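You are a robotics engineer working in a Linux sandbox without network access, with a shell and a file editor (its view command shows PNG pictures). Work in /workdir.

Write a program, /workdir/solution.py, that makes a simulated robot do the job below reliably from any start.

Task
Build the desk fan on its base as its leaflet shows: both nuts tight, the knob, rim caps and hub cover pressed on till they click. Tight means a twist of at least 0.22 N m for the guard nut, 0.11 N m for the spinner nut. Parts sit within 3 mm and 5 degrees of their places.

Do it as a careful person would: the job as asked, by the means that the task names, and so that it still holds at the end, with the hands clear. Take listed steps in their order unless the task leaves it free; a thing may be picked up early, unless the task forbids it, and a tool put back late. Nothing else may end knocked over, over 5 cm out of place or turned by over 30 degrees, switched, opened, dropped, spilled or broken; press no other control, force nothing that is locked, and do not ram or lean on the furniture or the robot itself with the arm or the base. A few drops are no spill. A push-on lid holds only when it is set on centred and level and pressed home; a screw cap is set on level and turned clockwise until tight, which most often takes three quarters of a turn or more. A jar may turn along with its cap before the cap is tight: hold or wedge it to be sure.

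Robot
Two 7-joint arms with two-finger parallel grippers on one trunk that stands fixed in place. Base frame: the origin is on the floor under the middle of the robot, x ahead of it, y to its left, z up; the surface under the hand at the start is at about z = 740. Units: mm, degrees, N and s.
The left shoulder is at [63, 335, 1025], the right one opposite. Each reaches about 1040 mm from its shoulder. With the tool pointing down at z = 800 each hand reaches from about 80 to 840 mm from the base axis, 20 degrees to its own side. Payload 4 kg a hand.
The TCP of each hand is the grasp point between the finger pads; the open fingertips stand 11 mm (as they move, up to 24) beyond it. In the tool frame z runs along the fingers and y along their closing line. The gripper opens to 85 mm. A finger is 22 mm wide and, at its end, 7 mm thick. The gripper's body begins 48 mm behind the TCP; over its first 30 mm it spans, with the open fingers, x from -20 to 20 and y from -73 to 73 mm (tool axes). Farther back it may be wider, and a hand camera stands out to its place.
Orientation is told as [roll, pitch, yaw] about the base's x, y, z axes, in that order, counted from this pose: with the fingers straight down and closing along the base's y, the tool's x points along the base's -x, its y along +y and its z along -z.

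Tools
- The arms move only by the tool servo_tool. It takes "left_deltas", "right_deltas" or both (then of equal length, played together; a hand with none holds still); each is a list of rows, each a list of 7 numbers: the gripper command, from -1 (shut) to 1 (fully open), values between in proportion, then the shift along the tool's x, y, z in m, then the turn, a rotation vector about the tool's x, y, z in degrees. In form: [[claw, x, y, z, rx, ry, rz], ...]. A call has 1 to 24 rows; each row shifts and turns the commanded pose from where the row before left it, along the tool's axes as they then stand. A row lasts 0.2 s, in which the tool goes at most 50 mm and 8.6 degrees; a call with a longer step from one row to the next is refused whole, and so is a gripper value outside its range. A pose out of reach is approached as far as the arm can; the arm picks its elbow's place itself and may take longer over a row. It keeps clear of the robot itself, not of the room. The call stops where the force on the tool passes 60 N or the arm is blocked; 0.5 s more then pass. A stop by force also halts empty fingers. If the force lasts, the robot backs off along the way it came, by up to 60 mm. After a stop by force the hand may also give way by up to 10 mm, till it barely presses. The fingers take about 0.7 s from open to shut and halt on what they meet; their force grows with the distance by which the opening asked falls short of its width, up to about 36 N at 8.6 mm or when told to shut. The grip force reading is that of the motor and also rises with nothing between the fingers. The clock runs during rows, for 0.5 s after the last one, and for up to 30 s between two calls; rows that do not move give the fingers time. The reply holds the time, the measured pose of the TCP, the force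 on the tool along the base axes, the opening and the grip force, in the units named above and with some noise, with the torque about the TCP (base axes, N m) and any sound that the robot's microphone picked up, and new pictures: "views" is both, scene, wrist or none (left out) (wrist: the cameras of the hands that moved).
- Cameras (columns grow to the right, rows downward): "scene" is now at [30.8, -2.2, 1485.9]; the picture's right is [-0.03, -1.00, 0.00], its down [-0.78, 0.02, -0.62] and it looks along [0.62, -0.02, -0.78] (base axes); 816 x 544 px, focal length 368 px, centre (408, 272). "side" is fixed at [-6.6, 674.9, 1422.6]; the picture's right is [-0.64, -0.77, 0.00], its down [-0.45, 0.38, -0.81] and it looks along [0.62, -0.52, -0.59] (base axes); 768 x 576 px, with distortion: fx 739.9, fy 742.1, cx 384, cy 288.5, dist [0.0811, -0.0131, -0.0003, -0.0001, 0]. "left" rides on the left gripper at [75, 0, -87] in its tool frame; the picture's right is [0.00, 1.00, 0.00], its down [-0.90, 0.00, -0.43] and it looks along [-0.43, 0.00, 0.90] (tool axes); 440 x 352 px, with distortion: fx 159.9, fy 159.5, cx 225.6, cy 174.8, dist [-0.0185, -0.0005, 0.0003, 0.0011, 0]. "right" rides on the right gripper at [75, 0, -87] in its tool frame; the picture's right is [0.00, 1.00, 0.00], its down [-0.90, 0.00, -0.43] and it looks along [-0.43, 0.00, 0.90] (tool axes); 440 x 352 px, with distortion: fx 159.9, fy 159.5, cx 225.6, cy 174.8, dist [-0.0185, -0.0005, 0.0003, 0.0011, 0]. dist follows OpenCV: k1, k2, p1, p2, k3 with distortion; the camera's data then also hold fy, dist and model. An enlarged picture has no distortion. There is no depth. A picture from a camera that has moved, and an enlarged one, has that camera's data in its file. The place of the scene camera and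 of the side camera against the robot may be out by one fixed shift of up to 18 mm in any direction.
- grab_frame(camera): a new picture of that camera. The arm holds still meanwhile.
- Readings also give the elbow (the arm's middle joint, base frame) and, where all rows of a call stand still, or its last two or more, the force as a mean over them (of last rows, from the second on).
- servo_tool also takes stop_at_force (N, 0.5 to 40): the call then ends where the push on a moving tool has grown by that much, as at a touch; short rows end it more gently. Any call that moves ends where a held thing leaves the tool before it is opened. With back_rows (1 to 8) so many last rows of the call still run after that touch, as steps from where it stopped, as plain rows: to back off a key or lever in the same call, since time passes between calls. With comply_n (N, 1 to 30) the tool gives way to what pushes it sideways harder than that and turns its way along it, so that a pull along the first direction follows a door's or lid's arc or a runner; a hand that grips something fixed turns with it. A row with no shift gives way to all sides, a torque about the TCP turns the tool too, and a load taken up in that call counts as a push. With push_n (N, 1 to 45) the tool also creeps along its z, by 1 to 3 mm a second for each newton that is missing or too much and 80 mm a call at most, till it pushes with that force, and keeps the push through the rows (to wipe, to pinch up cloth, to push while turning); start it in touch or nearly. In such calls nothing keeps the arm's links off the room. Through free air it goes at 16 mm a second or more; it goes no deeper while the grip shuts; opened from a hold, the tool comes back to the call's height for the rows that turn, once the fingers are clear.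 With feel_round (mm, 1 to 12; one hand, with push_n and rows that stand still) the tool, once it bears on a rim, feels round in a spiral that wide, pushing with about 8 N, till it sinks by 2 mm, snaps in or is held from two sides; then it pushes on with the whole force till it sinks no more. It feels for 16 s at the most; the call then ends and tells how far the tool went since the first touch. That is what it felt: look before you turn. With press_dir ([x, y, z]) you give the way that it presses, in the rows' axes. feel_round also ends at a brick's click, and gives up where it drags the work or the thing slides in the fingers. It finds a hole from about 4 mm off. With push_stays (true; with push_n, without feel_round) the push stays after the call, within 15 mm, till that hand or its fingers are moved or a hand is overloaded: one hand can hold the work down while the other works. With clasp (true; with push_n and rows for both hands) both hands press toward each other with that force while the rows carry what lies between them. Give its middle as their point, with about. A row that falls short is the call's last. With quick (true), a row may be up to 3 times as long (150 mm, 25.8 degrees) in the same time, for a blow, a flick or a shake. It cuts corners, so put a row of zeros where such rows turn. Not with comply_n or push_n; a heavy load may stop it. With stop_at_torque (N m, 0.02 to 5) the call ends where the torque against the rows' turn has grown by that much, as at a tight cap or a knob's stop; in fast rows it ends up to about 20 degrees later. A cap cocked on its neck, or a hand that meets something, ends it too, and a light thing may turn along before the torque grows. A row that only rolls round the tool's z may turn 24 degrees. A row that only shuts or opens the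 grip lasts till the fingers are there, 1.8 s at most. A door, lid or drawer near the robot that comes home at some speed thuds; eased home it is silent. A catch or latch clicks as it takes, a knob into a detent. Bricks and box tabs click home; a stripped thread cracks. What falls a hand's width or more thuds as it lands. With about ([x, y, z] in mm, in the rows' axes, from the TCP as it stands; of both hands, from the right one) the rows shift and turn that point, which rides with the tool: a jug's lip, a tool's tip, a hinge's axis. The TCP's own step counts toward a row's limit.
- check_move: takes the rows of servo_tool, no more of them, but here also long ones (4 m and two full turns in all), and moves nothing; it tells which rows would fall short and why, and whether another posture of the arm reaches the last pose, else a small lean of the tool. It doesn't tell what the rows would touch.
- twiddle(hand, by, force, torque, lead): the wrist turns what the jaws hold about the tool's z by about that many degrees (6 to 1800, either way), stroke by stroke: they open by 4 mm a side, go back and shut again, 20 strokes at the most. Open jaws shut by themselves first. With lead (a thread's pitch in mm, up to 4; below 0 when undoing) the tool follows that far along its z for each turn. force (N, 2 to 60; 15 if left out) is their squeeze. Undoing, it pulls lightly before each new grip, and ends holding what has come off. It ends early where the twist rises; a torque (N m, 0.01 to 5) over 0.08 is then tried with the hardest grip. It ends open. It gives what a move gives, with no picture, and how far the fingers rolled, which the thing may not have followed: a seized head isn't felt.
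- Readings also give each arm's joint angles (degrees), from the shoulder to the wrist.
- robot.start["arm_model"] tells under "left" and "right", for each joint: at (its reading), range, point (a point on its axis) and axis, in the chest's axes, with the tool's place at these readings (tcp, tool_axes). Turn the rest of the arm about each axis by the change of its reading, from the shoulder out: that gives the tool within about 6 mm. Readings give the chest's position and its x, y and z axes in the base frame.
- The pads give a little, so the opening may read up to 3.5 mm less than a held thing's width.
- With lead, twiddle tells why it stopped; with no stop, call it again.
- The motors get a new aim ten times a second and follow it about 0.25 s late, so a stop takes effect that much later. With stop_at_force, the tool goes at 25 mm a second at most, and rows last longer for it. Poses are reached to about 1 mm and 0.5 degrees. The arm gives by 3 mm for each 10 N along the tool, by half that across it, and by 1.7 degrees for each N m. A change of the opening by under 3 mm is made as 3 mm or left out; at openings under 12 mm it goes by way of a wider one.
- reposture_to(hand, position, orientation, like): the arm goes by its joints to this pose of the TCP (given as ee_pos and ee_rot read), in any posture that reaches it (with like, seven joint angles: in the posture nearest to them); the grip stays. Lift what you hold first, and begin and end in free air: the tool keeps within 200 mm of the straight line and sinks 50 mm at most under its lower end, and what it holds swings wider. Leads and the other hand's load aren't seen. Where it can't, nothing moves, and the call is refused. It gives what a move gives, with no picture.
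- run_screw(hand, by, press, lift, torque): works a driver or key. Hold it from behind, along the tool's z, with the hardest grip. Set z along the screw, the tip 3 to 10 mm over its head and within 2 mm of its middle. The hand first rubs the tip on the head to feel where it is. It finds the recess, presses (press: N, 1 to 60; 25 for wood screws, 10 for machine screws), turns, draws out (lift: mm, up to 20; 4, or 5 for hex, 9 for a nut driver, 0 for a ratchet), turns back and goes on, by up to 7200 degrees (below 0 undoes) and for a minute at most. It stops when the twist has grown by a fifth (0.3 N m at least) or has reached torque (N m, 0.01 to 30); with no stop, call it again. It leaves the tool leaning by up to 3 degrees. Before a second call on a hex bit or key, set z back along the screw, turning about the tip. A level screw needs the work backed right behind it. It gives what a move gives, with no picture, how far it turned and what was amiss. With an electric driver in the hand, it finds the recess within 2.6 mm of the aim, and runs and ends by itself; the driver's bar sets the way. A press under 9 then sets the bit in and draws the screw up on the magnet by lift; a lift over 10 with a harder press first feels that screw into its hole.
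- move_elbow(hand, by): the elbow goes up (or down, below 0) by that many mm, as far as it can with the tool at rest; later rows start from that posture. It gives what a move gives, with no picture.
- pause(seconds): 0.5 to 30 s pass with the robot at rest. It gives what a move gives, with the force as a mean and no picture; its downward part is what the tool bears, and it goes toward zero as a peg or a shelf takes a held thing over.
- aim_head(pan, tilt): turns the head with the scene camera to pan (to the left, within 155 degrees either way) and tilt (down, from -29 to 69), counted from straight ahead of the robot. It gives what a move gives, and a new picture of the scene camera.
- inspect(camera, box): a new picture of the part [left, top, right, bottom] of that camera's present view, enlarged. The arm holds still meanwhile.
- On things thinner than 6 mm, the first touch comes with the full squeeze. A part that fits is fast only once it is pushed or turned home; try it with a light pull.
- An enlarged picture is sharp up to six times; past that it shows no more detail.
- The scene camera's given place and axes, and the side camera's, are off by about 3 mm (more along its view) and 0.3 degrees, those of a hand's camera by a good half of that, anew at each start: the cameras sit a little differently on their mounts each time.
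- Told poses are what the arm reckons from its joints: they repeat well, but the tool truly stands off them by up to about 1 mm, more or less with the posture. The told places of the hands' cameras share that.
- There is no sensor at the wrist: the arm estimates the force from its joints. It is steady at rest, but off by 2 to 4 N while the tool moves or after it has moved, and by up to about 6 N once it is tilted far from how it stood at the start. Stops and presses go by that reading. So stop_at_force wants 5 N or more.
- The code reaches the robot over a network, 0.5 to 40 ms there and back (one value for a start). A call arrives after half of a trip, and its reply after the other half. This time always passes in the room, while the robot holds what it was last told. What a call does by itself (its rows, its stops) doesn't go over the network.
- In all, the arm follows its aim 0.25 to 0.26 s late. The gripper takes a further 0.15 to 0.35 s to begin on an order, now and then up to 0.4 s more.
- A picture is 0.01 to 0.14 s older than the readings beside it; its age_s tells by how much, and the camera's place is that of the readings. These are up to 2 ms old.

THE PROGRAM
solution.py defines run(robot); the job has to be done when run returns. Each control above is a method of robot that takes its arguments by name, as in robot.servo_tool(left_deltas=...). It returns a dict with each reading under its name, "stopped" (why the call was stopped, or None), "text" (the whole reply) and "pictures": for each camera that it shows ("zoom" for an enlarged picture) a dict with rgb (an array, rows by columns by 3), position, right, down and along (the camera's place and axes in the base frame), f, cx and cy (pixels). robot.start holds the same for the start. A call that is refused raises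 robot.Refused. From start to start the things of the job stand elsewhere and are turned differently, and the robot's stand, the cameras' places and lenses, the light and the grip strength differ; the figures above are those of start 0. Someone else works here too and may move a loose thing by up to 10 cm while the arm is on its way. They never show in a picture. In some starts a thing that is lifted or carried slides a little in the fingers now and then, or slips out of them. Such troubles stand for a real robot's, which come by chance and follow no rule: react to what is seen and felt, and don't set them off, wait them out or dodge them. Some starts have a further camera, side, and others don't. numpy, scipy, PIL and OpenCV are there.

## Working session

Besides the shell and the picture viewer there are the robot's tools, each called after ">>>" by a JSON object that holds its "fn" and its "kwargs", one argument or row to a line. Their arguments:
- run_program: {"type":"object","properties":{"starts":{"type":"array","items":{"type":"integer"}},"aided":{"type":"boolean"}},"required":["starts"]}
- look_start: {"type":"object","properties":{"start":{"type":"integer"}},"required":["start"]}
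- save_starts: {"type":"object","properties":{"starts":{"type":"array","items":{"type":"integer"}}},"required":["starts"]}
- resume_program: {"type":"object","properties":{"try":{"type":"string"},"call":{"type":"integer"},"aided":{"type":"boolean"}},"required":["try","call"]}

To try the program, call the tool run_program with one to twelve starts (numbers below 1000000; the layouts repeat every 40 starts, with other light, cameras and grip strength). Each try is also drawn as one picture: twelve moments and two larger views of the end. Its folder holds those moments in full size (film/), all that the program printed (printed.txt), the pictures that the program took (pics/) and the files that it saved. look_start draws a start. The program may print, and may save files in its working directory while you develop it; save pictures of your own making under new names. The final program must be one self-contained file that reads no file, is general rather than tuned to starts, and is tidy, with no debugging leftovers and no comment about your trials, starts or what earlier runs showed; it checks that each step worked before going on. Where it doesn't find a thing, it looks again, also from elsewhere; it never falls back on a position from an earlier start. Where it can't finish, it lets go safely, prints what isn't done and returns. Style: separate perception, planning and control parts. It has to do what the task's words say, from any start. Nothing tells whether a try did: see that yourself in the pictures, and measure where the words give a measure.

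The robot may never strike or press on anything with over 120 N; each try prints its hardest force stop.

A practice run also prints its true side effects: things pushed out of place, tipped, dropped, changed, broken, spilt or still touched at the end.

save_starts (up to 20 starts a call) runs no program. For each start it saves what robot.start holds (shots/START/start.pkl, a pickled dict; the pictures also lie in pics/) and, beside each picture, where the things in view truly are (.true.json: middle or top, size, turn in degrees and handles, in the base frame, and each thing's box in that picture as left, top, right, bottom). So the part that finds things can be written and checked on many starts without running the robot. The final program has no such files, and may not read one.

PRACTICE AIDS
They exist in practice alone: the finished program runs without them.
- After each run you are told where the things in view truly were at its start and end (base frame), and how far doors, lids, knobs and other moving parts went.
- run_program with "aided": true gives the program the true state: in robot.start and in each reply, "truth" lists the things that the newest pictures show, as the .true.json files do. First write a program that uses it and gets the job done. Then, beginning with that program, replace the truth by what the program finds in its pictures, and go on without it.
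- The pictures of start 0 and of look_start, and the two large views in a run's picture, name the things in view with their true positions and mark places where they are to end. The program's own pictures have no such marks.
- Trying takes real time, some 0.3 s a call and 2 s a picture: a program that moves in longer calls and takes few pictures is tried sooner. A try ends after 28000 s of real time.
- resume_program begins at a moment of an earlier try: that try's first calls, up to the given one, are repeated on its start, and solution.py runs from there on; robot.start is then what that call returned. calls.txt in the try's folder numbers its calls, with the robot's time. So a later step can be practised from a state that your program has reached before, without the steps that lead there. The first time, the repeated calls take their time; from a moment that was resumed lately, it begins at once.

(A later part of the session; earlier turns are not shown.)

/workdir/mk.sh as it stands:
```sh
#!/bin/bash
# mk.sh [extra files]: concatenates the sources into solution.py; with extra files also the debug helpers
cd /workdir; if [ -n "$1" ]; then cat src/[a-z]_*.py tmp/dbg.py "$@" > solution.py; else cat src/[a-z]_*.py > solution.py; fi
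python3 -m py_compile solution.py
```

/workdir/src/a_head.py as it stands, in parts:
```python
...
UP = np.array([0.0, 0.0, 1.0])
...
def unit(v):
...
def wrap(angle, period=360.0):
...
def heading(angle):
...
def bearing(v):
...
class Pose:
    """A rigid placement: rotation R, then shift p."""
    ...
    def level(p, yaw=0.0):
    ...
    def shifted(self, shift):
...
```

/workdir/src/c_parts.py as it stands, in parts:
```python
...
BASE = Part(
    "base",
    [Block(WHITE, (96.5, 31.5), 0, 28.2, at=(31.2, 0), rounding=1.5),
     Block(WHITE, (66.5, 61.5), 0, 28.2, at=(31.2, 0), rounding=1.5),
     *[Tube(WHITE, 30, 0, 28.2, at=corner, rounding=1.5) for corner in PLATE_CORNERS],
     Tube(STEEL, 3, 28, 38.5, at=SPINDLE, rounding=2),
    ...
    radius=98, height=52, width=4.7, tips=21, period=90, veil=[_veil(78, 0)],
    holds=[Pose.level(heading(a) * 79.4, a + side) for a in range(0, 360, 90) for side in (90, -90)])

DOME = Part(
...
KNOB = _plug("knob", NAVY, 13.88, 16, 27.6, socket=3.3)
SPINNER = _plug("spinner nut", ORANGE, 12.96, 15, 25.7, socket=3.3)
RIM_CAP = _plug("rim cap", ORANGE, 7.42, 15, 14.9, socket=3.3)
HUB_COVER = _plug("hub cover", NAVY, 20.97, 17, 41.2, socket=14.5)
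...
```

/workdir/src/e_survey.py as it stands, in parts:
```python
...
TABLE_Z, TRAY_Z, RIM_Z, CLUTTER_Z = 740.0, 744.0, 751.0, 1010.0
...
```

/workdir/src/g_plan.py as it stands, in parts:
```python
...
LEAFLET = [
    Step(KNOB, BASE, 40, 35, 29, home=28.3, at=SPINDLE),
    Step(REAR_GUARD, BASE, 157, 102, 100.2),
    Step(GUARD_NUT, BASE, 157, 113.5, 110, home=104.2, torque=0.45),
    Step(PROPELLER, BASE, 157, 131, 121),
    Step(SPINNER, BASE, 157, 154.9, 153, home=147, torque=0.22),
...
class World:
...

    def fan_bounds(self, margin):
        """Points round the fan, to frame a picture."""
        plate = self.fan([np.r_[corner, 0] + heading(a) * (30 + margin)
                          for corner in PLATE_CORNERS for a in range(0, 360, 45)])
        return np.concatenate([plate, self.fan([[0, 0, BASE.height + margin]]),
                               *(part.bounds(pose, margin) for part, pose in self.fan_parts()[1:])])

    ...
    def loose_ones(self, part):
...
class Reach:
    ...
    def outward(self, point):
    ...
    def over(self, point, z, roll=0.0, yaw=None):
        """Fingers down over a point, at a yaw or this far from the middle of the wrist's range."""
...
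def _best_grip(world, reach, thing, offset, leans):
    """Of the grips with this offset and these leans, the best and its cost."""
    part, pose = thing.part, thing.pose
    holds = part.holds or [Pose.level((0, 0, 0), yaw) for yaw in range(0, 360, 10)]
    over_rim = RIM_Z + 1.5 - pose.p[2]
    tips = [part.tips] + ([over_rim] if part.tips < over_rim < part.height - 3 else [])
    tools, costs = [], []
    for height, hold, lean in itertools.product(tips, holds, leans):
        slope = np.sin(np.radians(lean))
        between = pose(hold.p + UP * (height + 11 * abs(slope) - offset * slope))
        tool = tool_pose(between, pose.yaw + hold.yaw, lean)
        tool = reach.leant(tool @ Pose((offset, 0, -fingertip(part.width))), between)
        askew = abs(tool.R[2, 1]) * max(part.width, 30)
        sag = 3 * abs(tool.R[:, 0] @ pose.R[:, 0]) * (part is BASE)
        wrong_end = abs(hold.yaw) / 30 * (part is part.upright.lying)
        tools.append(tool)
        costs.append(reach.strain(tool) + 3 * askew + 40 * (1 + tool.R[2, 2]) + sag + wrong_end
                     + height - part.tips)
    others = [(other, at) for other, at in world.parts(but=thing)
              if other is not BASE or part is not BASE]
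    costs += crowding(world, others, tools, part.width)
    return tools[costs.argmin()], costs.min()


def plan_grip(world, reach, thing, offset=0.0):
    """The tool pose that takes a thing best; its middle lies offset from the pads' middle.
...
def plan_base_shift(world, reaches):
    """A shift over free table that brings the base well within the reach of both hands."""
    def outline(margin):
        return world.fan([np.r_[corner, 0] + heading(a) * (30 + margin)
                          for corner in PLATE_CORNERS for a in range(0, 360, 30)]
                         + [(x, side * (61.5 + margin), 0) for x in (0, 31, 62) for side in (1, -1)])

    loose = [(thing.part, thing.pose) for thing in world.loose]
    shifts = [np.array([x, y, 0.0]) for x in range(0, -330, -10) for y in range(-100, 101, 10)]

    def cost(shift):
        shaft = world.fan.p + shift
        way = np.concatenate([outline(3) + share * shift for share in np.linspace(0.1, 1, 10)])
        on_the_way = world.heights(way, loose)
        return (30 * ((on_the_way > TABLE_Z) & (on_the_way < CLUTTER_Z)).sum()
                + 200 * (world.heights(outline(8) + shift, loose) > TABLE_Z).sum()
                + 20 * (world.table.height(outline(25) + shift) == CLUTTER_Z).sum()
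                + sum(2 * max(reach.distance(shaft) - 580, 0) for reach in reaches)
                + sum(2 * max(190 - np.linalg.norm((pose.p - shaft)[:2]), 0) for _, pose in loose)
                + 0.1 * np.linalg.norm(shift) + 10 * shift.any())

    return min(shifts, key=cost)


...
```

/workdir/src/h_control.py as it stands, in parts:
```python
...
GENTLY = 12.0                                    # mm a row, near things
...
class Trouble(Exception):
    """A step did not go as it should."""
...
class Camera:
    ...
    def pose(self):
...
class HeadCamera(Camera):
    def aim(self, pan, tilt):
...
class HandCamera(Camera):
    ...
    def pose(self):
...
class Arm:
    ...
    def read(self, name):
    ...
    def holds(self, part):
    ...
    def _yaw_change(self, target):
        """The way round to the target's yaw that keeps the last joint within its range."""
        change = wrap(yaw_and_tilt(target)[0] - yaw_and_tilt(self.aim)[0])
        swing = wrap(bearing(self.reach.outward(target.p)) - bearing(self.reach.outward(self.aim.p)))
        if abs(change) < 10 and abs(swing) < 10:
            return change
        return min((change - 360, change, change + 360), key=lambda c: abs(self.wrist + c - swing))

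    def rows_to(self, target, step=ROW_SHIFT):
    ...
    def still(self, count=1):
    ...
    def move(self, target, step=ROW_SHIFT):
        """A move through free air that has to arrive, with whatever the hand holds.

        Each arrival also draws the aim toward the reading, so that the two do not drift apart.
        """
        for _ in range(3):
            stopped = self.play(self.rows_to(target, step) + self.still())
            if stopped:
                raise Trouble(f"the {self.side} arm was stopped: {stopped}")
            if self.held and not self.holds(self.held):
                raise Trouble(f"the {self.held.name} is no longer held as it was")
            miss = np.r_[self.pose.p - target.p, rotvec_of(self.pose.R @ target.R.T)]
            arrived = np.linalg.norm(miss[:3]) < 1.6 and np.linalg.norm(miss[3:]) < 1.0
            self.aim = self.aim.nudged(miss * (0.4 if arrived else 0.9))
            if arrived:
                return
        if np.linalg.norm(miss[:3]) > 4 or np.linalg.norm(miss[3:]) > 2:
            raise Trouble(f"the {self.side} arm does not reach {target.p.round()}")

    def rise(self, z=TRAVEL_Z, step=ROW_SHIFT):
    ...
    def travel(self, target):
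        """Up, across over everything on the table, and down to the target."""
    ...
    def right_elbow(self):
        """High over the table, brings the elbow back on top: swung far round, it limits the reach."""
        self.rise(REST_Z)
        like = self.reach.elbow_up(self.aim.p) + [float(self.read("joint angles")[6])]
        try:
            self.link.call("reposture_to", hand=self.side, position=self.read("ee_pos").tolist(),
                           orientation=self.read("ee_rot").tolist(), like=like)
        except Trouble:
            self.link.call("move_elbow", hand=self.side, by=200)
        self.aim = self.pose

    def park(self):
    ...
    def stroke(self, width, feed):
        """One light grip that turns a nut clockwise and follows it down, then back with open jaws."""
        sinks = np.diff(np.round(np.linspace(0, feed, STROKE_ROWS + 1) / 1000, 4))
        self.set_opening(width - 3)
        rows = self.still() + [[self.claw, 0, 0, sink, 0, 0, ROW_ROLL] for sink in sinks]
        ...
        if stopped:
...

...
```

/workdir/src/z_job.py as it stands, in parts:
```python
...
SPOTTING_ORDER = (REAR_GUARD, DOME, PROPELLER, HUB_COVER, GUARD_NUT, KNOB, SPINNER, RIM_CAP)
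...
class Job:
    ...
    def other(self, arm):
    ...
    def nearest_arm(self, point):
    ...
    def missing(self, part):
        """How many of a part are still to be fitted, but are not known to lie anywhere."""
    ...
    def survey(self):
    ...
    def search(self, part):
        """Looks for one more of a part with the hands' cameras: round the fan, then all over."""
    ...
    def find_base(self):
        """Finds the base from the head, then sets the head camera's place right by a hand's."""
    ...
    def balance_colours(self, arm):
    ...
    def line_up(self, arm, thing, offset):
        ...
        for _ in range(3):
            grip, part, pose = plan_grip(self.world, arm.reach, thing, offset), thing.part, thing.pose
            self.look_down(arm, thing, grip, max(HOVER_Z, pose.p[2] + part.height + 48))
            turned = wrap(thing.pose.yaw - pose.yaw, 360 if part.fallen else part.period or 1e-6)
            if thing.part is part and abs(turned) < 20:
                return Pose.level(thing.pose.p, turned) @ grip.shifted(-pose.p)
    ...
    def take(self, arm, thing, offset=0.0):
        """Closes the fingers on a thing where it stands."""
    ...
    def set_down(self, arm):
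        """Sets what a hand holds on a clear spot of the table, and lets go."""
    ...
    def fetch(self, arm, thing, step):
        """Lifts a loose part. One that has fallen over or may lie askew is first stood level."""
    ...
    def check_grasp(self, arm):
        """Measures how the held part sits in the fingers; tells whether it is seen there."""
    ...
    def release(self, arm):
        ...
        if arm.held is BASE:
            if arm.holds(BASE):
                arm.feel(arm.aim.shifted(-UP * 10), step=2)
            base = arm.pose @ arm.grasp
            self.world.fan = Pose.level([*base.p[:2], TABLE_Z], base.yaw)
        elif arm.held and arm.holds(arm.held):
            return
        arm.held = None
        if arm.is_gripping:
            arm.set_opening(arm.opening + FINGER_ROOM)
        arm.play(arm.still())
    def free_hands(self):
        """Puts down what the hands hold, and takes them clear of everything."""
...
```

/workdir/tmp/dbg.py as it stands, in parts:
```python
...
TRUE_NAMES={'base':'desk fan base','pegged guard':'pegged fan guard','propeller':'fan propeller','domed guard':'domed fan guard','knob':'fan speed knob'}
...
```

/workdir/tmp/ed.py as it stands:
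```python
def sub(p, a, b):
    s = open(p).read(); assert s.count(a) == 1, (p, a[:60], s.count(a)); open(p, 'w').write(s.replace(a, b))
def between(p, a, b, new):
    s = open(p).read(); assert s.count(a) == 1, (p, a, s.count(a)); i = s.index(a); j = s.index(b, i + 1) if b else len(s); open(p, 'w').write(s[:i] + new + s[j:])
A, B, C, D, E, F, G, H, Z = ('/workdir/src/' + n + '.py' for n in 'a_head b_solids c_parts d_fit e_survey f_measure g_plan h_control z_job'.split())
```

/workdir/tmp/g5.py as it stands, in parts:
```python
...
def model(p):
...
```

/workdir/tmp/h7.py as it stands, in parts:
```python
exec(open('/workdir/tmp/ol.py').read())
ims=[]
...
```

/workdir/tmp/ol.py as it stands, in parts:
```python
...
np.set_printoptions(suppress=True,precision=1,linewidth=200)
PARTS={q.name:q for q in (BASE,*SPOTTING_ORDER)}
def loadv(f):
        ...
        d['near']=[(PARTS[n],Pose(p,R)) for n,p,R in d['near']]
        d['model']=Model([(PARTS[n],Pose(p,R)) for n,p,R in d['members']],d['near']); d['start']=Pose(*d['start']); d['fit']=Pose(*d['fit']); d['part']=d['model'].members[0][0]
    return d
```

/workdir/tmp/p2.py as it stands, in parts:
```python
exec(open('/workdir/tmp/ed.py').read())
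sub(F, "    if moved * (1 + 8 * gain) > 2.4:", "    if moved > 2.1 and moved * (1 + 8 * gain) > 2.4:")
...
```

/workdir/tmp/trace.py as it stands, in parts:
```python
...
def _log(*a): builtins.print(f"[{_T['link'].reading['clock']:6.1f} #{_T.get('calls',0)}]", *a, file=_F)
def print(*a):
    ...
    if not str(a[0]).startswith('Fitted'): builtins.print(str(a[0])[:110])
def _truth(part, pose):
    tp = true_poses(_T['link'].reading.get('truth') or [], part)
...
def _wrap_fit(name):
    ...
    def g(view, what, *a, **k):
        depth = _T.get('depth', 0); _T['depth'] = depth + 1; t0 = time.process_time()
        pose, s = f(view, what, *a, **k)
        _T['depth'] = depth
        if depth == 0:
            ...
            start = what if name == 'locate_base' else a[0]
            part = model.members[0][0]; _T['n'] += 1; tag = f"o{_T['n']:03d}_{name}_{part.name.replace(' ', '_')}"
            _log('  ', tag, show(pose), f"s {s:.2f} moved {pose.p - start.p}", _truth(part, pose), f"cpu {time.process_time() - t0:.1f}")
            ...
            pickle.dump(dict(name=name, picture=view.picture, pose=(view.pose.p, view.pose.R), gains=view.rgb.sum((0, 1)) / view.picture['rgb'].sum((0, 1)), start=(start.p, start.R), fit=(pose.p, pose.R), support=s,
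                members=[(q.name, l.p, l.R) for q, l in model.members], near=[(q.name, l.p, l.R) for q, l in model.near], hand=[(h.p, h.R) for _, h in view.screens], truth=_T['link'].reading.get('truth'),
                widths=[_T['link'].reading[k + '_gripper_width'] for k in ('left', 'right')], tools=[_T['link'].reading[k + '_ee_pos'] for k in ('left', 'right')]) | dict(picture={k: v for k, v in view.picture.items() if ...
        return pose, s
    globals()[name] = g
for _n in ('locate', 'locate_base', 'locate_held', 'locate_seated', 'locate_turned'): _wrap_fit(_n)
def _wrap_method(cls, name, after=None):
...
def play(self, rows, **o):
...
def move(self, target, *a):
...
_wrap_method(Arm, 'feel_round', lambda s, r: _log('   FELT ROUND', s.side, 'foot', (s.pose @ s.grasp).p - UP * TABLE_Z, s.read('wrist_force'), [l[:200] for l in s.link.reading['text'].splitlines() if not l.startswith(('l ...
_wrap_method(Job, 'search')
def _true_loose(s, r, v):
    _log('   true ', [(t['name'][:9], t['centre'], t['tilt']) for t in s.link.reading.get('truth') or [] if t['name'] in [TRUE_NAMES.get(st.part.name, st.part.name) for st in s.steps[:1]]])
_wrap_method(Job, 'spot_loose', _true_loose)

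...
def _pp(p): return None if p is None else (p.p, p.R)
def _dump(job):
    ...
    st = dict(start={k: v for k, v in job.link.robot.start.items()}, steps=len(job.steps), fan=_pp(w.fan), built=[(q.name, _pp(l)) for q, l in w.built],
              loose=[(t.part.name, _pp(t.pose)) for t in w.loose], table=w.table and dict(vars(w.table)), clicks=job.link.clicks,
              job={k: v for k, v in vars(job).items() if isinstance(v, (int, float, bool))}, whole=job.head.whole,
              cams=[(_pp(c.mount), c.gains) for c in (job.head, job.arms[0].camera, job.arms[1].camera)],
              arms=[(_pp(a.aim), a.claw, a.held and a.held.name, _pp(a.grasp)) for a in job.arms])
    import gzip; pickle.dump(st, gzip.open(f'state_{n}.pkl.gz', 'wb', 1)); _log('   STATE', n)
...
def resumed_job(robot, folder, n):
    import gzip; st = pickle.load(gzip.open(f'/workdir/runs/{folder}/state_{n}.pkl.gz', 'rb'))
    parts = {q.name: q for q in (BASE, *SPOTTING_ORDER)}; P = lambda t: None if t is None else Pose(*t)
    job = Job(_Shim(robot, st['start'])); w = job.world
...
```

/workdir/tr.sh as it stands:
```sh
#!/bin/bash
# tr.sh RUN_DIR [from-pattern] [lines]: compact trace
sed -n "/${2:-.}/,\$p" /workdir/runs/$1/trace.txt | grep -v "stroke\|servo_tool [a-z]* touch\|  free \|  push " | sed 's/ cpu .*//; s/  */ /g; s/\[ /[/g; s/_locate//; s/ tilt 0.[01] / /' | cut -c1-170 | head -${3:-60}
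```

```bash
cd /workdir && cat > tmp/p3.py <<'EOF'
exec(open('/workdir/tmp/ed.py').read())
sub(Z, '''            grip, part, pose = plan_grip(self.world, arm.reach, thing, offset), thing.part, thing.pose
''', '''            part, pose = thing.part, thing.pose
            grip = plan_grip(self.world, arm.reach, thing, offset)
''')
sub(Z, '''            turned = wrap(thing.pose.yaw - pose.yaw, 360 if part.fallen else part.period or 1e-6)
''', '''            period = 360 if part.fallen else part.period
            turned = wrap(thing.pose.yaw - pose.yaw, period) if period else 0.0
''')
sub(Z, "            if arm.holds(BASE):\n", "            if arm.is_gripping:\n")
sub(Z, "elif arm.held and arm.holds(arm.held):", "elif arm.held and arm.is_gripping:")
sub(H, '''            if self.held and not self.holds(self.held):
                raise Trouble(f"the {self.held.name} is no longer held as it was")''', '''            if self.held and not self.is_gripping:
                raise Trouble(f"the {self.held.name} has left the fingers")''')
sub(C, '''    holds=[Pose.level(heading(a) * 79.4, a + side) for a in range(0, 360, 90) for side in (90, -90)])''', '''    holds=[Pose.level(heading(a) * 79.4, a + side)
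           for a in range(0, 360, 90) for side in (90, -90)])''')
sub(H, '''        swing = wrap(bearing(self.reach.outward(target.p)) - bearing(self.reach.outward(self.aim.p)))
''', '''        outward = self.reach.outward
        swing = wrap(bearing(outward(target.p)) - bearing(outward(self.aim.p)))
''')
sub(H, "High over the table, brings the elbow back on top: swung far round, it limits the reach.", "High up, brings the elbow back on top: swung far round, it limits the reach.")
sub(H, "One light grip that turns a nut clockwise and follows it down, then back with open jaws.", "A light grip turns a nut clockwise and follows it down; the open jaws turn back.")
# plate outline shared
sub(G, '''        plate = self.fan([np.r_[corner, 0] + heading(a) * (30 + margin)
                          for corner in PLATE_CORNERS for a in range(0, 360, 45)])
        return np.concatenate([plate, self.fan([[0, 0, BASE.height + margin]]),
''', '''        return np.concatenate([self.plate(margin), self.fan([[0, 0, BASE.height + margin]]),
''')
sub(G, '''    def fan_bounds(self, margin):''', '''    def plate(self, margin):
        """Points on the table round the base's plate."""
        corners = [np.r_[corner, 0] + heading(a) * (30 + margin)
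                   for corner in PLATE_CORNERS for a in range(0, 360, 30)]
        sides = [(x, side * (61.5 + margin), 0) for x in (0, 31, 62) for side in (1, -1)]
        return self.fan(corners + sides)

    def fan_bounds(self, margin):''')
between(G, "    def outline(margin):", "    loose = [(thing.part", "")
sub(G, "        way = np.concatenate([outline(3) + share * shift for share in np.linspace(0.1, 1, 10)])", "        way = np.concatenate([snug + share * shift for share in np.linspace(0.1, 1, 10)])")
sub(G, "outline(8) + shift", "roomy + shift")
sub(G, "outline(25) + shift", "wide + shift")
sub(G, "    loose = [(thing.part, thing.pose) for thing in world.loose]\n", "    snug, roomy, wide = (world.plate(margin) for margin in (3, 8, 25))\n    loose = [(thing.part, thing.pose) for thing in world.loose]\n")
T='/workdir/tmp/trace.py'
sub(T, "        pose, s = f(view, what, *a, **k)\n", "        res = f(view, what, *a, **k); pose, s = res[-2:]\n        if name == 'locate_loose': what = res[0]\n")
sub(T, "{part.name.replace(' ', '_')}\"", "{_nm(part).replace(' ', '_')}\"")
sub(T, "        return pose, s\n    globals()", "        return res\n    globals()")
sub(T, "('locate', 'locate_base',", "('locate', 'locate_loose', 'locate_base',")
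sub(T, "def _truth(part, pose):", "def _nm(q): return q.name + ('' if not q.fallen else ' lying' if q is q.upright.lying else ' inverted')\n_PARTS = {_nm(r): r for q in (BASE, *SPOTTING_ORDER) for r in (q, q.lying, q.inverted) if r}\ndef _truth(part, pose):")
sub(T, "members=[(q.name, l.p, l.R) for q, l in model.members], near=[(q.name, l.p, l.R) for q, l in model.near]", "members=[(_nm(q), l.p, l.R) for q, l in model.members], maybe=[(_nm(q), l.p, l.R) for q, l in model.maybe], near=[(_nm(q), l.p, l.R) for q, l in model.near]")
sub(T, "loose=[(t.part.name, _pp(t.pose))", "loose=[(_nm(t.part), _pp(t.pose))")
sub(T, "a.held and a.held.name", "a.held and _nm(a.held)")
sub(T, "parts = {q.name: q for q in (BASE, *SPOTTING_ORDER)}; P", "parts = _PARTS; P")
sub(T, "_wrap_method(Job, 'search')", "_wrap_method(Job, 'search')\n_wrap_method(Job, 'look_for', lambda s, r, *a: _log('   look_for', r and (_nm(r.part), r.pose.p)))\n_wrap_method(Arm, 'is_caught', lambda s, r: _log('   IS_CAUGHT', r))\n_wrap_method(Job, 'set_down', lambda s, r, arm: _log('   set down as', _nm(r.part), r.pose.p, arm.read('ee_rot'), arm.read('joint angles').round()))")
sub('/workdir/tmp/ol.py', "PARTS={q.name:q for q in (BASE,*SPOTTING_ORDER)}", "PARTS={q.name+t:r for q in (BASE,*SPOTTING_ORDER) for t,r in (('',q),(' lying',q.lying),(' inverted',q.inverted)) if r}")
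sub('/workdir/tmp/ol.py', "for n,p,R in d['members']],d['near'])", "for n,p,R in d['members']],d['near'],[(PARTS[n],Pose(p,R)) for n,p,R in d.get('maybe',[])])")
EOF
python3 tmp/p3.py; cat tmp/dbg.py | head -40
cat > tmp/e31.py <<'EOF'

def run(robot):
    job = Job(robot); link, world = job.link, job.world
    seed = int(abs(robot.start['left_ee_pos'][0]) * 10)
    job.find_base()
    for arm in job.arms: arm.park()
    for arm in job.arms:
        arm.travel(arm.reach.over(np.array([450, np.sign(arm.reach.shoulder[1]) * 250, 0]), 985)); job.balance_colours(arm); arm.park()
    variants = [(215, 45), (215, 15), (60, 45), (120, 30)]
    for k, part in enumerate((RIM_CAP, HUB_COVER, KNOB, SPINNER, RIM_CAP)):
        try:
            thing = max(world.loose_ones(part), key=lambda t: t.pose.p[1]); arm = job.nearest_arm(thing.pose.p); job.other(arm).park()
            job.take(arm, thing); world.loose.remove(thing)
            h, v = variants[(seed + k) % 4]
            side = np.sign(arm.reach.shoulder[1])
            at = np.array([330 + 30 * (k % 2), side * (60 + 20 * k), 0.])
            way = unit([0.2, -side, 0]); z = arm.aim.p[2] - thing.pose.p[2] + TABLE_Z + h
            arm.rise(900, GENTLY)
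            arm.move(Pose(np.r_[at[:2], 900] - way * 3 * v, arm.aim.R)); arm.move(Pose([*arm.aim.p[:2], z], arm.aim.R))
            rows = arm.rows_to(arm.aim.shifted(way * 5 * v + UP * .1), max(v, 1) + .1)
            for row in rows[(1 if v else 0):]: row[0] = 1.0
            arm.claw = 1.0; arm.held = None
            arm.play(rows + arm.still(12)); job.free_hands()
            known = [t.pose.p for t in world.loose_ones(part)]
            job.survey()
            name = TRUE_NAMES.get(part.name, part.name)
            ts = [t for t in link.reading['truth'] if t['name'] == name and all(np.linalg.norm(np.array(t['centre'][:2]) - q[:2]) > 12 for q in known)]
            if job.missing(part): job.search(part)
            if not ts: print(f'{part.name} LOST'); continue
            t = ts[0]; c = np.array(t['centre'], float)
            thing = min(world.loose_ones(part), key=lambda t: np.linalg.norm(t.pose.p[:2] - c[:2]))
            print(f"{part.name} tilt {t['tilt']} at {c} spotted off {np.linalg.norm(thing.pose.p[:2] - c[:2]):.0f}")
            arm = job.nearest_arm(thing.pose.p); job.other(arm).park(); t0 = link.reading['clock']
            job.fetch(arm, thing, next(s for s in LEAFLET if s.part is KNOB))
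            job.check_grasp(arm)
            t = min((t for t in link.reading['truth'] if t['name'] == name), key=lambda t: np.linalg.norm(np.array(t['centre']) - arm.pose.p))
            print(f"  in hand: tilt {t['tilt']} after {link.reading['clock'] - t0:.0f} s")
            job.set_down(arm)
        except (Trouble, IndexError, ValueError) as e:
            print(f'{part.name} {e!r}'); job.free_hands()
    job.free_hands()
EOF
./mk.sh tmp/trace.py tmp/e31.py
```

```text
def overlay(view, model, pose, name=None, scale=1.5):
    o=Outline(view,model,pose)
    im=cv2.resize((255*np.clip(view.rgb[:,:,::-1]/255.,0,1)**0.7).astype(np.uint8),None,fx=scale,fy=scale,interpolation=cv2.INTER_CUBIC)
    if len(o.points):
        off,st=o.find(pose,4)
        for u,d,s in zip(view.project(pose(o.points)),off,st):
            cv2.circle(im,tuple(np.round(((u+.5)*scale-.5)*16).astype(int)),14,(0,255,0) if s>0 and abs(d)<2 else (0,0,255),-1,cv2.LINE_AA,4)
    if name: cv2.imwrite(name+'.jpg',im)
    return im
def show(p): return f"{p.p.round(1)} yaw {p.yaw:.1f} tilt {p.tilt:.1f}"
TRUE_NAMES={'base':'desk fan base','pegged guard':'pegged fan guard','propeller':'fan propeller','domed guard':'domed fan guard','knob':'fan speed knob'}
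def true_poses(things,part):
    out=[]
    for t in things:
        if t['name']==TRUE_NAMES.get(part.name,part.name):
            p=np.r_[t['centre'][:2],t['foot_top_z'][0]]; yaw=t['yaw']
            if part is BASE: yaw-=90; p=p-31*heading(yaw)
            if part is PROPELLER: p=p-8*heading(yaw)
            out.append(Pose.level(p,yaw))
    return out
```

>>> {"fn": "run_program", "kwargs": {
  "starts": [0,3,5,7],
  "aided": true
}}

```text
start 0: the program ran to its end; ended at 525 s after 270 calls; force stops 0; side effects: none; picture: runs/032_start0/film.png
truly, at the start (base frame, mm): desk fan base middle [599.0, 59.0, 818.0], turned -82.0 degrees; pegged fan guard middle [623.0, 307.0, 770.0], turned -82.0 degrees; fan propeller middle [545.0, -171.0, 757.0], turned -91.0 degrees; domed fan guard middle [640.0, -323.0, 767.0], turned -91.0 degrees; guard nut middle [657.0, 453.0, 750.0], turned -82.0 degrees; spinner nut middle [587.0, 443.0, 751.0], turned -82.0 degrees; rim cap middle [480.0, 371.0, 751.0], turned -82.0 degrees; rim cap middle [487.0, 322.0, 751.0], turned -82.0 degrees; rim cap middle [495.0, 273.0, 751.0], turned -82.0 degrees; rim cap middle [502.0, 223.0, 751.0], turned -82.0 degrees; hub cover middle [711.0, -127.0, 752.0], turned -105.0 degrees; fan speed knob middle [474.0, 429.0, 752.0], turned 113.0 degrees; fan nuts tray middle [587.0, 342.0, 745.0], turned -82.0 degrees; fan blade tray middle [599.0, -250.0, 745.0], turned -91.0 degrees; teal t-shirt middle [864.0, 193.0, 788.0], its own corners (two of the hem, then the upper outer ends) [[770.0, 184.0, 749.0], [874.0, 212.0, 746.0], [783.0, 64.0, 756.0], [795.0, 252.0, 745.0]], the middle of its top edge [974.0, 160.0, 749.0], 12% lying open; laundry tub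 middle [872.0, 170.0, 782.0], turned -90.0 degrees
truly, at the end (base frame, mm): desk fan base middle [599.0, 59.0, 818.0], turned -82.0 degrees; pegged fan guard middle [623.0, 307.0, 770.0], turned -82.0 degrees; fan propeller middle [545.0, -171.0, 757.0], turned -91.0 degrees; domed fan guard middle [640.0, -323.0, 767.0], turned -91.0 degrees; guard nut middle [657.0, 453.0, 750.0], turned -82.0 degrees; spinner nut middle [382.0, 219.0, 747.0], turned -90.0 degrees; rim cap middle [381.0, -13.0, 747.0], turned -57.0 degrees; rim cap middle [320.0, 139.0, 747.0], turned -78.0 degrees; rim cap middle [495.0, 273.0, 751.0], turned -82.0 degrees; rim cap middle [502.0, 223.0, 751.0], turned -82.0 degrees; hub cover middle [381.0, -20.0, 750.0], turned -135.0 degrees; fan speed knob middle [360.0, -121.0, 748.0], turned 136.0 degrees; stock card middle [90.0, -567.0, 851.0], turned -176.0 degrees; fan nuts tray middle [587.0, 342.0, 745.0], turned -82.0 degrees
rim cap tilt 90 at [330.  63. 748.] spotted off 4
rim cap Trouble('the fingers did not get the rim cap')
hub cover tilt 0 at [380. -14. 751.] spotted off 4
  in hand: tilt 1 after 17 s
knob tilt 180 at [304. 139. 748.] spotted off 4
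  in hand: tilt 0 after 79 s
spinner nut tilt 0 at [381. 229. 747.] spotted off 6
  in hand: tilt 0 after 16 s
rim cap tilt 0 at [381. -13. 747.] spotted off 162
  in hand: tilt 0 after 16 s

start 3: the program ran to its end; ended at 512 s after 266 calls; force stops 0; side effects: none; picture: runs/032_start3/film.png
truly, at the start (base frame, mm): desk fan base middle [720.0, -22.0, 818.0], turned 101.0 degrees; pegged fan guard middle [741.0, 185.0, 770.0], turned -90.0 degrees; fan propeller middle [640.0, -247.0, 757.0], turned -89.0 degrees; domed fan guard middle [739.0, -395.0, 767.0], turned -89.0 degrees; guard nut middle [796.0, 325.0, 750.0], turned -90.0 degrees; spinner nut middle [726.0, 325.0, 751.0], turned -90.0 degrees; rim cap middle [609.0, 270.0, 751.0], turned -90.0 degrees; rim cap middle [609.0, 220.0, 751.0], turned -90.0 degrees; rim cap middle [609.0, 170.0, 751.0], turned -90.0 degrees; rim cap middle [609.0, 120.0, 751.0], turned -90.0 degrees; hub cover middle [583.0, -416.0, 752.0], turned 76.0 degrees; fan speed knob middle [637.0, 416.0, 748.0], turned -131.0 degrees
truly, at the end (base frame, mm): desk fan base middle [720.0, -22.0, 818.0], turned 101.0 degrees; pegged fan guard middle [741.0, 185.0, 770.0], turned -90.0 degrees; fan propeller middle [640.0, -247.0, 757.0], turned -89.0 degrees; domed fan guard middle [739.0, -395.0, 767.0], turned -89.0 degrees; guard nut middle [796.0, 325.0, 750.0], turned -90.0 degrees; spinner nut middle [359.0, 163.0, 747.0], turned 0.0 degrees; rim cap middle [361.0, 101.0, 747.0], turned -105.0 degrees; rim cap middle [360.0, 103.0, 762.0], turned -94.0 degrees; rim cap middle [609.0, 170.0, 751.0], turned -90.0 degrees; rim cap middle [609.0, 120.0, 751.0], turned -90.0 degrees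; hub cover middle [501.0, 62.0, 748.0], turned 123.0 degrees; fan speed knob middle [362.0, 219.0, 754.0], turned -21.0 degrees; stock card middle [190.0, -667.0, 851.0], turned -176.0 degrees
rim cap tilt 0 at [341.  98. 747.] spotted off 5
  in hand: tilt 0 after 16 s
hub cover tilt 0 at [557.  50. 748.] spotted off 7
  in hand: tilt 0 after 20 s
knob tilt 90 at [323. 140. 754.] spotted off 4
knob Trouble('the knob does not stand level')
spinner nut tilt 0 at [359. 133. 747.] spotted off 7
  in hand: tilt 0 after 19 s
rim cap tilt 0 at [315.  96. 747.] spotted off 5
  in hand: tilt 1 after 16 s

start 5: the program ran to its end; ended at 630 s after 329 calls; force stops 0; side effects: dfan boss is still touched; picture: runs/032_start5/film.png
truly, at the start (base frame, mm): desk fan base middle [679.0, 15.0, 818.0], turned 103.0 degrees; pegged fan guard middle [709.0, 267.0, 770.0], turned -87.0 degrees; fan propeller middle [654.0, -214.0, 757.0], turned -97.0 degrees; domed fan guard middle [734.0, -374.0, 767.0], turned -97.0 degrees; guard nut middle [757.0, 409.0, 750.0], turned -87.0 degrees; spinner nut middle [687.0, 406.0, 751.0], turned -87.0 degrees; rim cap middle [573.0, 345.0, 751.0], turned -87.0 degrees; rim cap middle [576.0, 295.0, 751.0], turned -87.0 degrees; rim cap middle [578.0, 245.0, 751.0], turned -87.0 degrees; rim cap middle [581.0, 195.0, 751.0], turned -87.0 degrees; hub cover middle [621.0, -348.0, 752.0], turned 175.0 degrees; fan speed knob middle [581.0, 431.0, 752.0], turned 43.0 degrees; fan nuts tray middle [677.0, 305.0, 745.0], turned -87.0 degrees
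truly, at the end (base frame, mm): desk fan base middle [679.0, 15.0, 818.0], turned 103.0 degrees; pegged fan guard middle [709.0, 267.0, 770.0], turned -87.0 degrees; fan propeller middle [654.0, -214.0, 757.0], turned -97.0 degrees; domed fan guard middle [734.0, -374.0, 767.0], turned -97.0 degrees; guard nut middle [757.0, 409.0, 750.0], turned -87.0 degrees; spinner nut middle [639.0, 402.0, 751.0], turned 36.0 degrees; rim cap middle [359.0, -20.0, 747.0], turned 23.0 degrees; rim cap middle [83.0, -88.0, 152.0], turned 150.0 degrees; rim cap middle [578.0, 245.0, 751.0], turned -87.0 degrees; rim cap middle [581.0, 195.0, 751.0], turned -87.0 degrees; hub cover middle [84.0, -86.0, 148.0], turned 26.0 degrees; fan speed knob middle [362.0, 88.0, 748.0], turned 7.0 degrees; stock card middle [190.0, -617.0, 851.0], turned -176.0 degrees
rim cap tilt 180 at [315.  97. 747.] spotted off 3
rim cap Trouble('the fingers did not get the rim cap')
hub cover tilt 180 at [ 85. -85. 148.] spotted off 776
hub cover Trouble('the hub cover is not where it was')
knob tilt 0 at [331.  98. 748.] spotted off 4
  in hand: tilt 0 after 16 s
spinner nut tilt 90 at [528. 187. 753.] spotted off 1
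  in hand: tilt 0 after 60 s
rim cap tilt 90 at [ 83. -88. 152.] spotted off 284
rim cap Trouble('the knob does not stand level')

start 7: the program ran to its end; ended at 285 s after 156 calls; force stops 0; side effects: none; picture: runs/032_start7/film.png
truly, at the start (base frame, mm): desk fan base middle [592.0, 62.0, 818.0], turned -89.0 degrees; pegged fan guard middle [641.0, 285.0, 770.0], turned -90.0 degrees; fan propeller middle [542.0, -139.0, 757.0], turned -86.0 degrees; domed fan guard middle [651.0, -281.0, 767.0], turned -86.0 degrees; guard nut middle [696.0, 425.0, 750.0], turned -90.0 degrees; spinner nut middle [626.0, 425.0, 751.0], turned -90.0 degrees; rim cap middle [509.0, 370.0, 751.0], turned -90.0 degrees; rim cap middle [509.0, 320.0, 751.0], turned -90.0 degrees; rim cap middle [509.0, 270.0, 751.0], turned -90.0 degrees; rim cap middle [509.0, 220.0, 751.0], turned -90.0 degrees; hub cover middle [505.0, -264.0, 752.0], turned 127.0 degrees; fan speed knob middle [552.0, 515.0, 748.0], turned 99.0 degrees; fan blade tray middle [603.0, -212.0, 745.0], turned -86.0 degrees; desk fan leaflet middle [876.0, -247.0, 873.0], turned -88.0 degrees; fan nuts tray middle [611.0, 325.0, 745.0], turned -90.0 degrees
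truly, at the end (base frame, mm): 
rim cap tilt 180 at [349.  23. 747.] spotted off 6
  in hand: tilt 0 after 78 s
hub cover LOST
knob LOST
spinner nut LOST
rim cap LOST
```

```bash
cd /workdir && ./tr.sh 032_start0 "tilt 90" 12; echo ----; ./tr.sh 032_start3 "knob tilt 90" 45 | grep -v "take left\|set_down\|right_elbow"; echo ----; ./tr.sh 032_start5 "rim cap tilt 180" 22; echo ---; ./tr.sh 032_start7 "in hand" 30
```

```text
[59.9 #36] >>> rim cap tilt 90 at [330. 63. 748.] spotted off 4
[59.9 #36] take left rim cap 
[64.8 #38] (move repeated) left [326. 64. 985.] [0.8 0.4 0.7] [24. 15. -26. 103. 7. 64. -2.]
[64.8 #39] o006_loose_rim_cap_lying [329.9 63.6 740. ] yaw 71.9 s 0.84 moved [3.9 -0.4 -0. ] err [-0.1 0.6 3. ] TRUETILT 90 yaw 88.9
[70.7 #42] o007_loose_rim_cap_lying [330.2 64.1 740. ] yaw 73.0 s 0.97 moved [0.3 0.5 0. ] err [0.2 1.1 3. ] TRUETILT 90 yaw -90.0
[76.2 #44] lowered left touch False at [0.2 -0.2 -0.8] F [0.5 0.4 1.4] foot 
[77.3 #45] gripped [328.7 58.7 767.4] [0.3 0.1 73. ] w 14.9 wrist -32 grasp [-5.7 0.1 27.4]
[79.5 #46] set_down left
[92.2 #50] lowered left touch True at [-0.1 -1. 7.8] F [-0.9 0.4 7.1] foot [404.2 -106.5 6.7]
[94.8 #52] set down as rim cap [400. -100. 740.] [0. 69.8 128. ] [56. 67. 6. 141. 0. -97. -6.]
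[94.8 #52] take left rim cap 
[98.8 #54] o008_loose_rim_cap_inverted [395.1 -96. 740. ] yaw 128.6 s 0.96 moved [-4.9 4. 0. ] err [-0.9 0. 0. ] TRUETILT 180
----
[194.0 #105] >>> knob tilt 90 at [323. 140. 754.] spotted off 4
[197.8 #107] o018_loose_knob_lying [323.1 137.8 740. ] yaw -88.3 s 1.00 moved [3.1 -4.2 -0. ] err [0.1 -2.2 6. ] TRUETILT 90 yaw 89.7
[204.8 #110] o019_loose_knob_lying [321.5 139.9 740. ] yaw -88.7 s 0.75 moved [-1.6 2.1 -0. ] err [-1.5 -0.1 6. ] TRUETILT 90 yaw 89.3
[209.7 #112] lowered left touch False at [-0.4 -0.3 0.1] F [1.5 1.6 0. ] foot 
[210.9 #113] gripped [322.1 134.2 776.7] [0.1 -0.1 91.3] w 27.8 wrist -34 grasp [-5.6 0.4 36.7]
[227.5 #118] lowered left touch True at [-0.1 -0.2 5.8] F [-0.6 -0.8 1.8] foot [359.9 159.7 -0.2]
[230.1 #120] set down as knob lying [360. 160. 740.] [0. -0.2 -120. ] [27. 26. -2. 123. 1. 30. -89.]
[238.1 #124] o020_loose_knob_lying [358.1 162.8 740. ] yaw 60.7 s 0.69 moved [-1.9 2.8 -0. ] err [-0.9 1.8 6. ] TRUETILT 90 yaw 89.7
[241.6 #126] o021_loose_knob_lying [357.8 162.1 740. ] yaw 61.3 s 0.79 moved [-0.3 -0.7 -0. ] err [-1.2 1.1 6. ] TRUETILT 90 yaw -89.7
[246.6 #128] lowered left touch False at [0.4 -0.6 0.7] F [-0.5 2.3 0.4] foot 
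[247.7 #129] gripped [364.7 174. 773.6] [-0.2 35.3 60.9] w 27.4 wrist -136 grasp [-8.2 0.4 35.4]
[259.7 #133] lowered left touch True at [0.6 0.4 6.1] F [0.4 -0.9 0.9] foot [360.6 180.6 0. ]
[262.3 #135] set down as knob lying [360. 180. 740.] [-0.1 35.4 62.4] [-22. 41. -26. 117. -21. 44. 134.]
[263.8 #137] o022_loose_knob_lying [359.7 181.3 740. ] yaw 63.4 s 0.95 moved [-0.3 1.3 -0. ] err [-1.3 1.3 6. ] TRUETILT 90 yaw -89.6
[267.3 #139] o023_loose_knob_lying [359.6 180.6 740. ] yaw 63.7 s 0.89 moved [-0.1 -0.7 -0. ] err [-1.4 0.6 6. ] TRUETILT 90 yaw -89.3
[272.3 #141] lowered left touch False at [-0. 0.1 -0.6] F [-0.8 1.2 -0.9] foot 
[273.4 #142] gripped [365.7 193.2 772.5] [0. 35. 63.9] w 27.8 wrist -137 grasp [-7.2 -0.1 34.6]
[286.4 #147] lowered left touch True at [0.7 -0. 6.2] F [1.1 -0.4 2.1] foot [360.7 200. 0.2]
[289.0 #149] set down as knob lying [360. 200. 740.] [0. 34.9 66.2] [-25. 41. -25. 119. -22. 42. 135.]
[290.5 #151] o024_loose_knob_lying [357.8 202.2 740. ] yaw 66.5 s 0.99 moved [-2.2 2.2 -0. ] err [-1.2 1.2 5. ] TRUETILT 90 yaw 89.5
[294.0 #153] o025_loose_knob_lying [358.1 201.5 740. ] yaw 66.6 s 0.95 moved [0.4 -0.7 -0. ] err [-0.9 0.5 5. ] TRUETILT 90 yaw 89.6
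[299.2 #155] lowered left touch False at [-0.1 -0.2 -0.1] F [1.2 0.4 1.6] foot 
[300.5 #156] gripped [363.5 214. 772.8] [0.1 35.1 66.7] w 28.1 wrist -139 grasp [-7.8 -0.1 34.6]
[312.5 #160] lowered left touch True at [0.5 0.2 5.8] F [0.4 3. 1.1] foot [360.4 220.2 -0.2]
[315.1 #162] set down as knob lying [360. 220. 740.] [0.1 35.1 69. ] [-29. 40. -25. 120. -22. 42. 136.]
[316.6 #164] o026_loose_knob_lying [360.8 220.2 740. ] yaw 70.3 s 0.98 moved [0.8 0.2 -0. ] err [-1.2 1.2 6. ] TRUETILT 90 yaw -89.7
[320.1 #166] o027_loose_knob_lying [360. 219.8 740. ] yaw 70.4 s 0.90 moved [-0.9 -0.5 -0. ] err [-2. 0.8 6. ] TRUETILT 90 yaw -89.6
[325.2 #168] lowered left touch False at [0.4 -0.1 0.1] F [0.1 0. 1.1] foot 
[326.3 #169] gripped [365. 232.7 773. ] [0. 34.8 70.7] w 27.8 wrist -138 grasp [-7.4 0.5 35. ]
[338.3 #173] lowered left touch True at [-0. -0.5 5.7] F [1.1 0.1 -0.1] foot [359.9 219.4 -0.3]
[340.9 #175] set down as knob lying [360. 220. 740.] [0. 34.9 69.2] [-29. 40. -26. 120. -21. 42. 135.]
[342.4 #177] o028_loose_knob_lying [361.4 218.8 740. ] yaw 69.2 s 0.96 moved [1.4 -1.2 -0. ] err [-1.6 0.8 6. ] TRUETILT 90 yaw -89.8
[345.9 #179] o029_loose_knob_lying [361.5 218.1 740. ] yaw 69.4 s 0.97 moved [0. -0.7 -0. ] err [-1.5 0.1 6. ] TRUETILT 90 yaw -89.6
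[350.9 #181] lowered left touch False at [0.7 -0.6 -0.1] F [-1.1 1.9 0.5] foot 
----
[60.9 #35] >>> rim cap tilt 180 at [315. 97. 747.] spotted off 3
[60.9 #35] take left rim cap 
[64.7 #37] o006_loose_rim_cap_inverted [315. 94.2 740. ] yaw -1.5 s 0.99 moved [3. -3.8 0. ] err [-0. -2.8 0. ] TRUETILT 180
[68.3 #39] o007_loose_rim_cap_inverted [315.4 95. 740. ] yaw 1.1 s 1.00 moved [0.5 0.7 -0. ] err [0.4 -2. -0. ] TRUETILT 180
[73.5 #41] lowered left touch False at [-0.5 -0.3 0.2] F [-0.6 -0.4 1.7] foot 
[74.6 #42] gripped [326.6 94.9 769.4] [0.2 -15. -178.9] w 14.8 wrist 26 grasp [-3.2 -0. 31.3]
[76.5 #43] set_down left
[89.0 #47] lowered left touch True at [-0.5 0.5 6.2] F [-1.2 -0.5 1.7] foot [359.4 100.5 0.2]
[91.6 #49] set down as rim cap inverted [360. 100. 740.] [0.2 -15.1 134.9] [34. 39. -7. 100. 7. 56. 0.]
[91.6 #49] take left rim cap 
[93.1 #51] o008_loose_rim_cap_inverted [358.7 97.9 740. ] yaw 136.2 s 0.97 moved [-1.3 -2.1 -0. ] err [-1.3 -2.1 -0. ] TRUETILT 180
[96.6 #53] o009_loose_rim_cap_inverted [358.9 98. 740. ] yaw 135.7 s 0.99 moved [0.3 0.1 0. ] err [-1.1 -2. 0. ] TRUETILT 180
[101.8 #55] lowered left touch False at [0. -0.3 0.1] F [-0.8 -0.5 1.6] foot 
[102.9 #56] gripped [368.6 91.1 769.3] [0. -14.9 145.5] w 14.8 wrist 6 grasp [-4. -0. 31.4]
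[104.8 #57] set_down left
[115.1 #60] lowered left touch True at [0.7 0. 5.8] F [-1. -0.1 0.7] foot [360.6 100.1 -0.1]
[117.7 #62] set down as rim cap inverted [360. 100. 740.] [0. -15. 135.1] [34. 40. -8. 100. 8. 56. -1.]
[117.7 #62] take left rim cap 
[119.2 #64] o010_loose_rim_cap_inverted [359.3 98.4 740. ] yaw 135.6 s 0.98 moved [-0.7 -1.6 -0. ] err [-0.7 -2.6 -0. ] TRUETILT 180
[122.7 #66] o011_loose_rim_cap_inverted [359.9 98.9 740. ] yaw 135.6 s 1.00 moved [0.6 0.5 -0. ] err [-0.1 -2.1 -0. ] TRUETILT 180
[127.9 #68] lowered left touch False at [-0.5 -0. -0.7] F [0. -1.3 0. ] foot 
[129.2 #69] gripped [369. 92.3 768.5] [0. -14.8 145.6] w 14.8 wrist 7 grasp [-3.6 -0. 30.4]
---
[136.9 #72] >>> in hand: tilt 0 after 78 s
[136.9 #72] set_down left
[147.2 #75] lowered left touch True at [0.5 -0.4 5.8] F [-0.6 -0.9 -0.9] foot [380.7 -100.4 -0.2]
[149.9 #77] set down as rim cap [380. -100. 740.] [-0.2 0.2 124.3] [47. 45. -10. 85. 9. 50. -5.]
[156.0 #80] (move repeated) left [400. 480. 1090.] [0.3 -0.4 0.4] [-5. 8. 22. 90. -3. 83. 4.]
[156.0 #80] take right hub cover
[158.2 #82] o013_loose_hub_cover [505.6 -265.5 744. ] yaw 2.3 s 0.97 moved [-0.4 6.5 -0. ] err [0.6 -1.5 -0. ]
[161.8 #84] o014_loose_hub_cover [506.4 -264.9 744. ] yaw 8.8 s 0.97 moved [0.8 0.5 -0. ] err [1.4 -0.9 -0. ]
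[167.1 #86] lowered right touch False at [0.3 0.4 0.3] F [-2.1 0.2 0.4] foot 
[168.5 #87] gripped [506.7 -264.5 769.7] [0.2 -0.1 -167.5] w 41.6 wrist -1 grasp [-0.4 0. 25.7]
[178.2 #91] servo_tool right None thud | p [365.5 -50.9 980.4] F [-1.1 -1.4 -1.3] w 85.1
[178.2 #91] STATE 91
[178.2 #91] free_hands
[183.6 #95] survey
[184.6 #98] o015_base [623.7 57.7 740. ] yaw -179.2 s 0.89 moved [-0. 0. 0.] 
[184.6 #98] loose [('pegged guard', [646.0, 282.0]), ('domed guard', [652.0, -288.0]), ('propeller', [542.0, -138.0]), ('hub cover', [306.0, -144.0]), ('guard nut', [696.
[184.6 #98] true []
[184.6 #98] >>> hub cover LOST
[184.6 #98] take left knob
[187.5 #100] o016_loose_knob [549.3 513.6 740. ] yaw 4.0 s 0.89 moved [-0.7 3.6 0. ] 
[192.7 #103] o017_loose_knob [550.9 512.9 740. ] yaw 6.0 s 0.82 moved [1.6 -0.8 0. ] 
[198.2 #105] lowered left touch False at [0.3 0.3 -0.3] F [-0.1 -0.7 1.1] foot 
[199.6 #106] gripped [551.2 513.2 766.4] [-0.1 0.1 -156. ] w 27.5 wrist -12 grasp [-0.5 0. 26.4]
[210.3 #110] STATE 110
[210.3 #110] free_hands
[220.8 #115] right_elbow left [400.6 479.5 1090.6] [-17. 8. 9. 90. -1. 82. 2.]
[220.8 #115] survey
[221.8 #118] o018_base [623.7 57.7 740. ] yaw -179.2 s 0.88 moved [-0. 0. 0.] 
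[221.8 #118] loose [('pegged guard', [646.0, 282.0]), ('domed guard', [652.0, -288.0]), ('propeller', [542.0, -138.0]), ('hub cover', [306.0, -144.0]), ('guard nut', [696
[221.8 #118] true []
```

```bash
cd /workdir && ./tr.sh 032_start0 "o008" 22 | grep -v "take left\|set_down\|right_elbow"; echo ----; ./tr.sh 032_start5 "o01[4-9]" 30 | grep -B8 "did not"; cd runs/032_start0; python3 /workdir/tmp/mont.py /workdir/tmp/m.png 4 0.5 o006*.jpg o007*.jpg o01[0-1]*.jpg
```

```text
[98.8 #54] o008_loose_rim_cap_inverted [395.1 -96. 740. ] yaw 128.6 s 0.96 moved [-4.9 4. 0. ] err [-0.9 0. 0. ] TRUETILT 180
[102.3 #56] o009_loose_rim_cap_inverted [395.1 -95.1 740. ] yaw 121.4 s 1.00 moved [0. 0.9 0. ] err [-0.9 0.9 0. ] TRUETILT 180
[107.8 #58] lowered left touch False at [0.3 0.5 -1. ] F [1.2 -0.9 2.3] foot 
[109.0 #59] gripped [401.5 -105. 769.8] [-0.1 -14.9 121.3] w 14.9 wrist 0 grasp [-3.7 0. 31.8]
[122.8 #64] lowered left touch True at [0.5 0.2 5.9] F [0.4 0.2 2.5] foot [405. -105.6 6.4]
[125.4 #66] set down as rim cap lying [400. -100. 740.] [-0.1 70.1 127.8] [55. 68. 5. 142. 1. -100. -5.]
[130.3 #69] o010_loose_rim_cap_lying [401.9 -93.8 740. ] yaw 128.1 s 1.00 moved [1.9 6.2 -0. ] err [-1.1 0.2 1. ] TRUETILT 90 yaw -89.9
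[133.8 #71] o011_loose_rim_cap_lying [402. -93.6 740. ] yaw 127.9 s 0.99 moved [0.1 0.2 0. ] err [-1. 0.4 1. ] TRUETILT 90 yaw 89.9
[139.3 #73] lowered left touch False at [0.7 -0.3 -0.2] F [2.4 -1.7 3.2] foot 
[140.4 #74] gripped [406.1 -98.2 767.2] [0. 0.1 127.9] w 14.9 wrist 6 grasp [-6.2 0.4 27.2]
[153.0 #78] lowered left touch True at [0.4 -0.5 7.7] F [-2.5 -0.5 4.8] foot [404.6 -106. 6.7]
[155.5 #80] set down as rim cap [400. -100. 740.] [0.2 70. 128. ] [54. 67. 4. 141. 1. -98. -4.]
[159.4 #82] o012_loose_rim_cap [397. -95.1 740. ] yaw 128.0 s 0.96 moved [-3. 4.9 -0. ] err [-1. -0.1 -0. ]
[163.0 #84] o013_loose_rim_cap [397.1 -95.2 740. ] yaw 131.4 s 0.99 moved [0.1 -0.1 0. ] err [-0.9 -0.2 0. ]
[168.5 #86] lowered left touch False at [0.4 0.3 -0.4] F [2.2 0.8 2.1] foot 
[169.6 #87] >>> rim cap Trouble('the fingers did not get the rim cap')
[169.6 #87] STATE 87
[169.6 #87] free_hands
----
[171.7 #90] o014_loose_rim_cap_inverted [359. 98.5 740. ] yaw 135.8 s 0.98 moved [-1. -1.5 -0. ] err [-1. -2.5 -0. ] TRUETILT 180
[175.2 #92] o015_loose_rim_cap_inverted [360. 98.5 740. ] yaw 136.3 s 0.98 moved [1. 0. 0.] err [-0. -2.5 0. ] TRUETILT 180
[180.4 #94] lowered left touch False at [0.5 0.5 -0.1] F [-0.9 -0.4 1.5] foot 
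[181.5 #95] >>> rim cap Trouble('the fingers did not get the rim cap')
```

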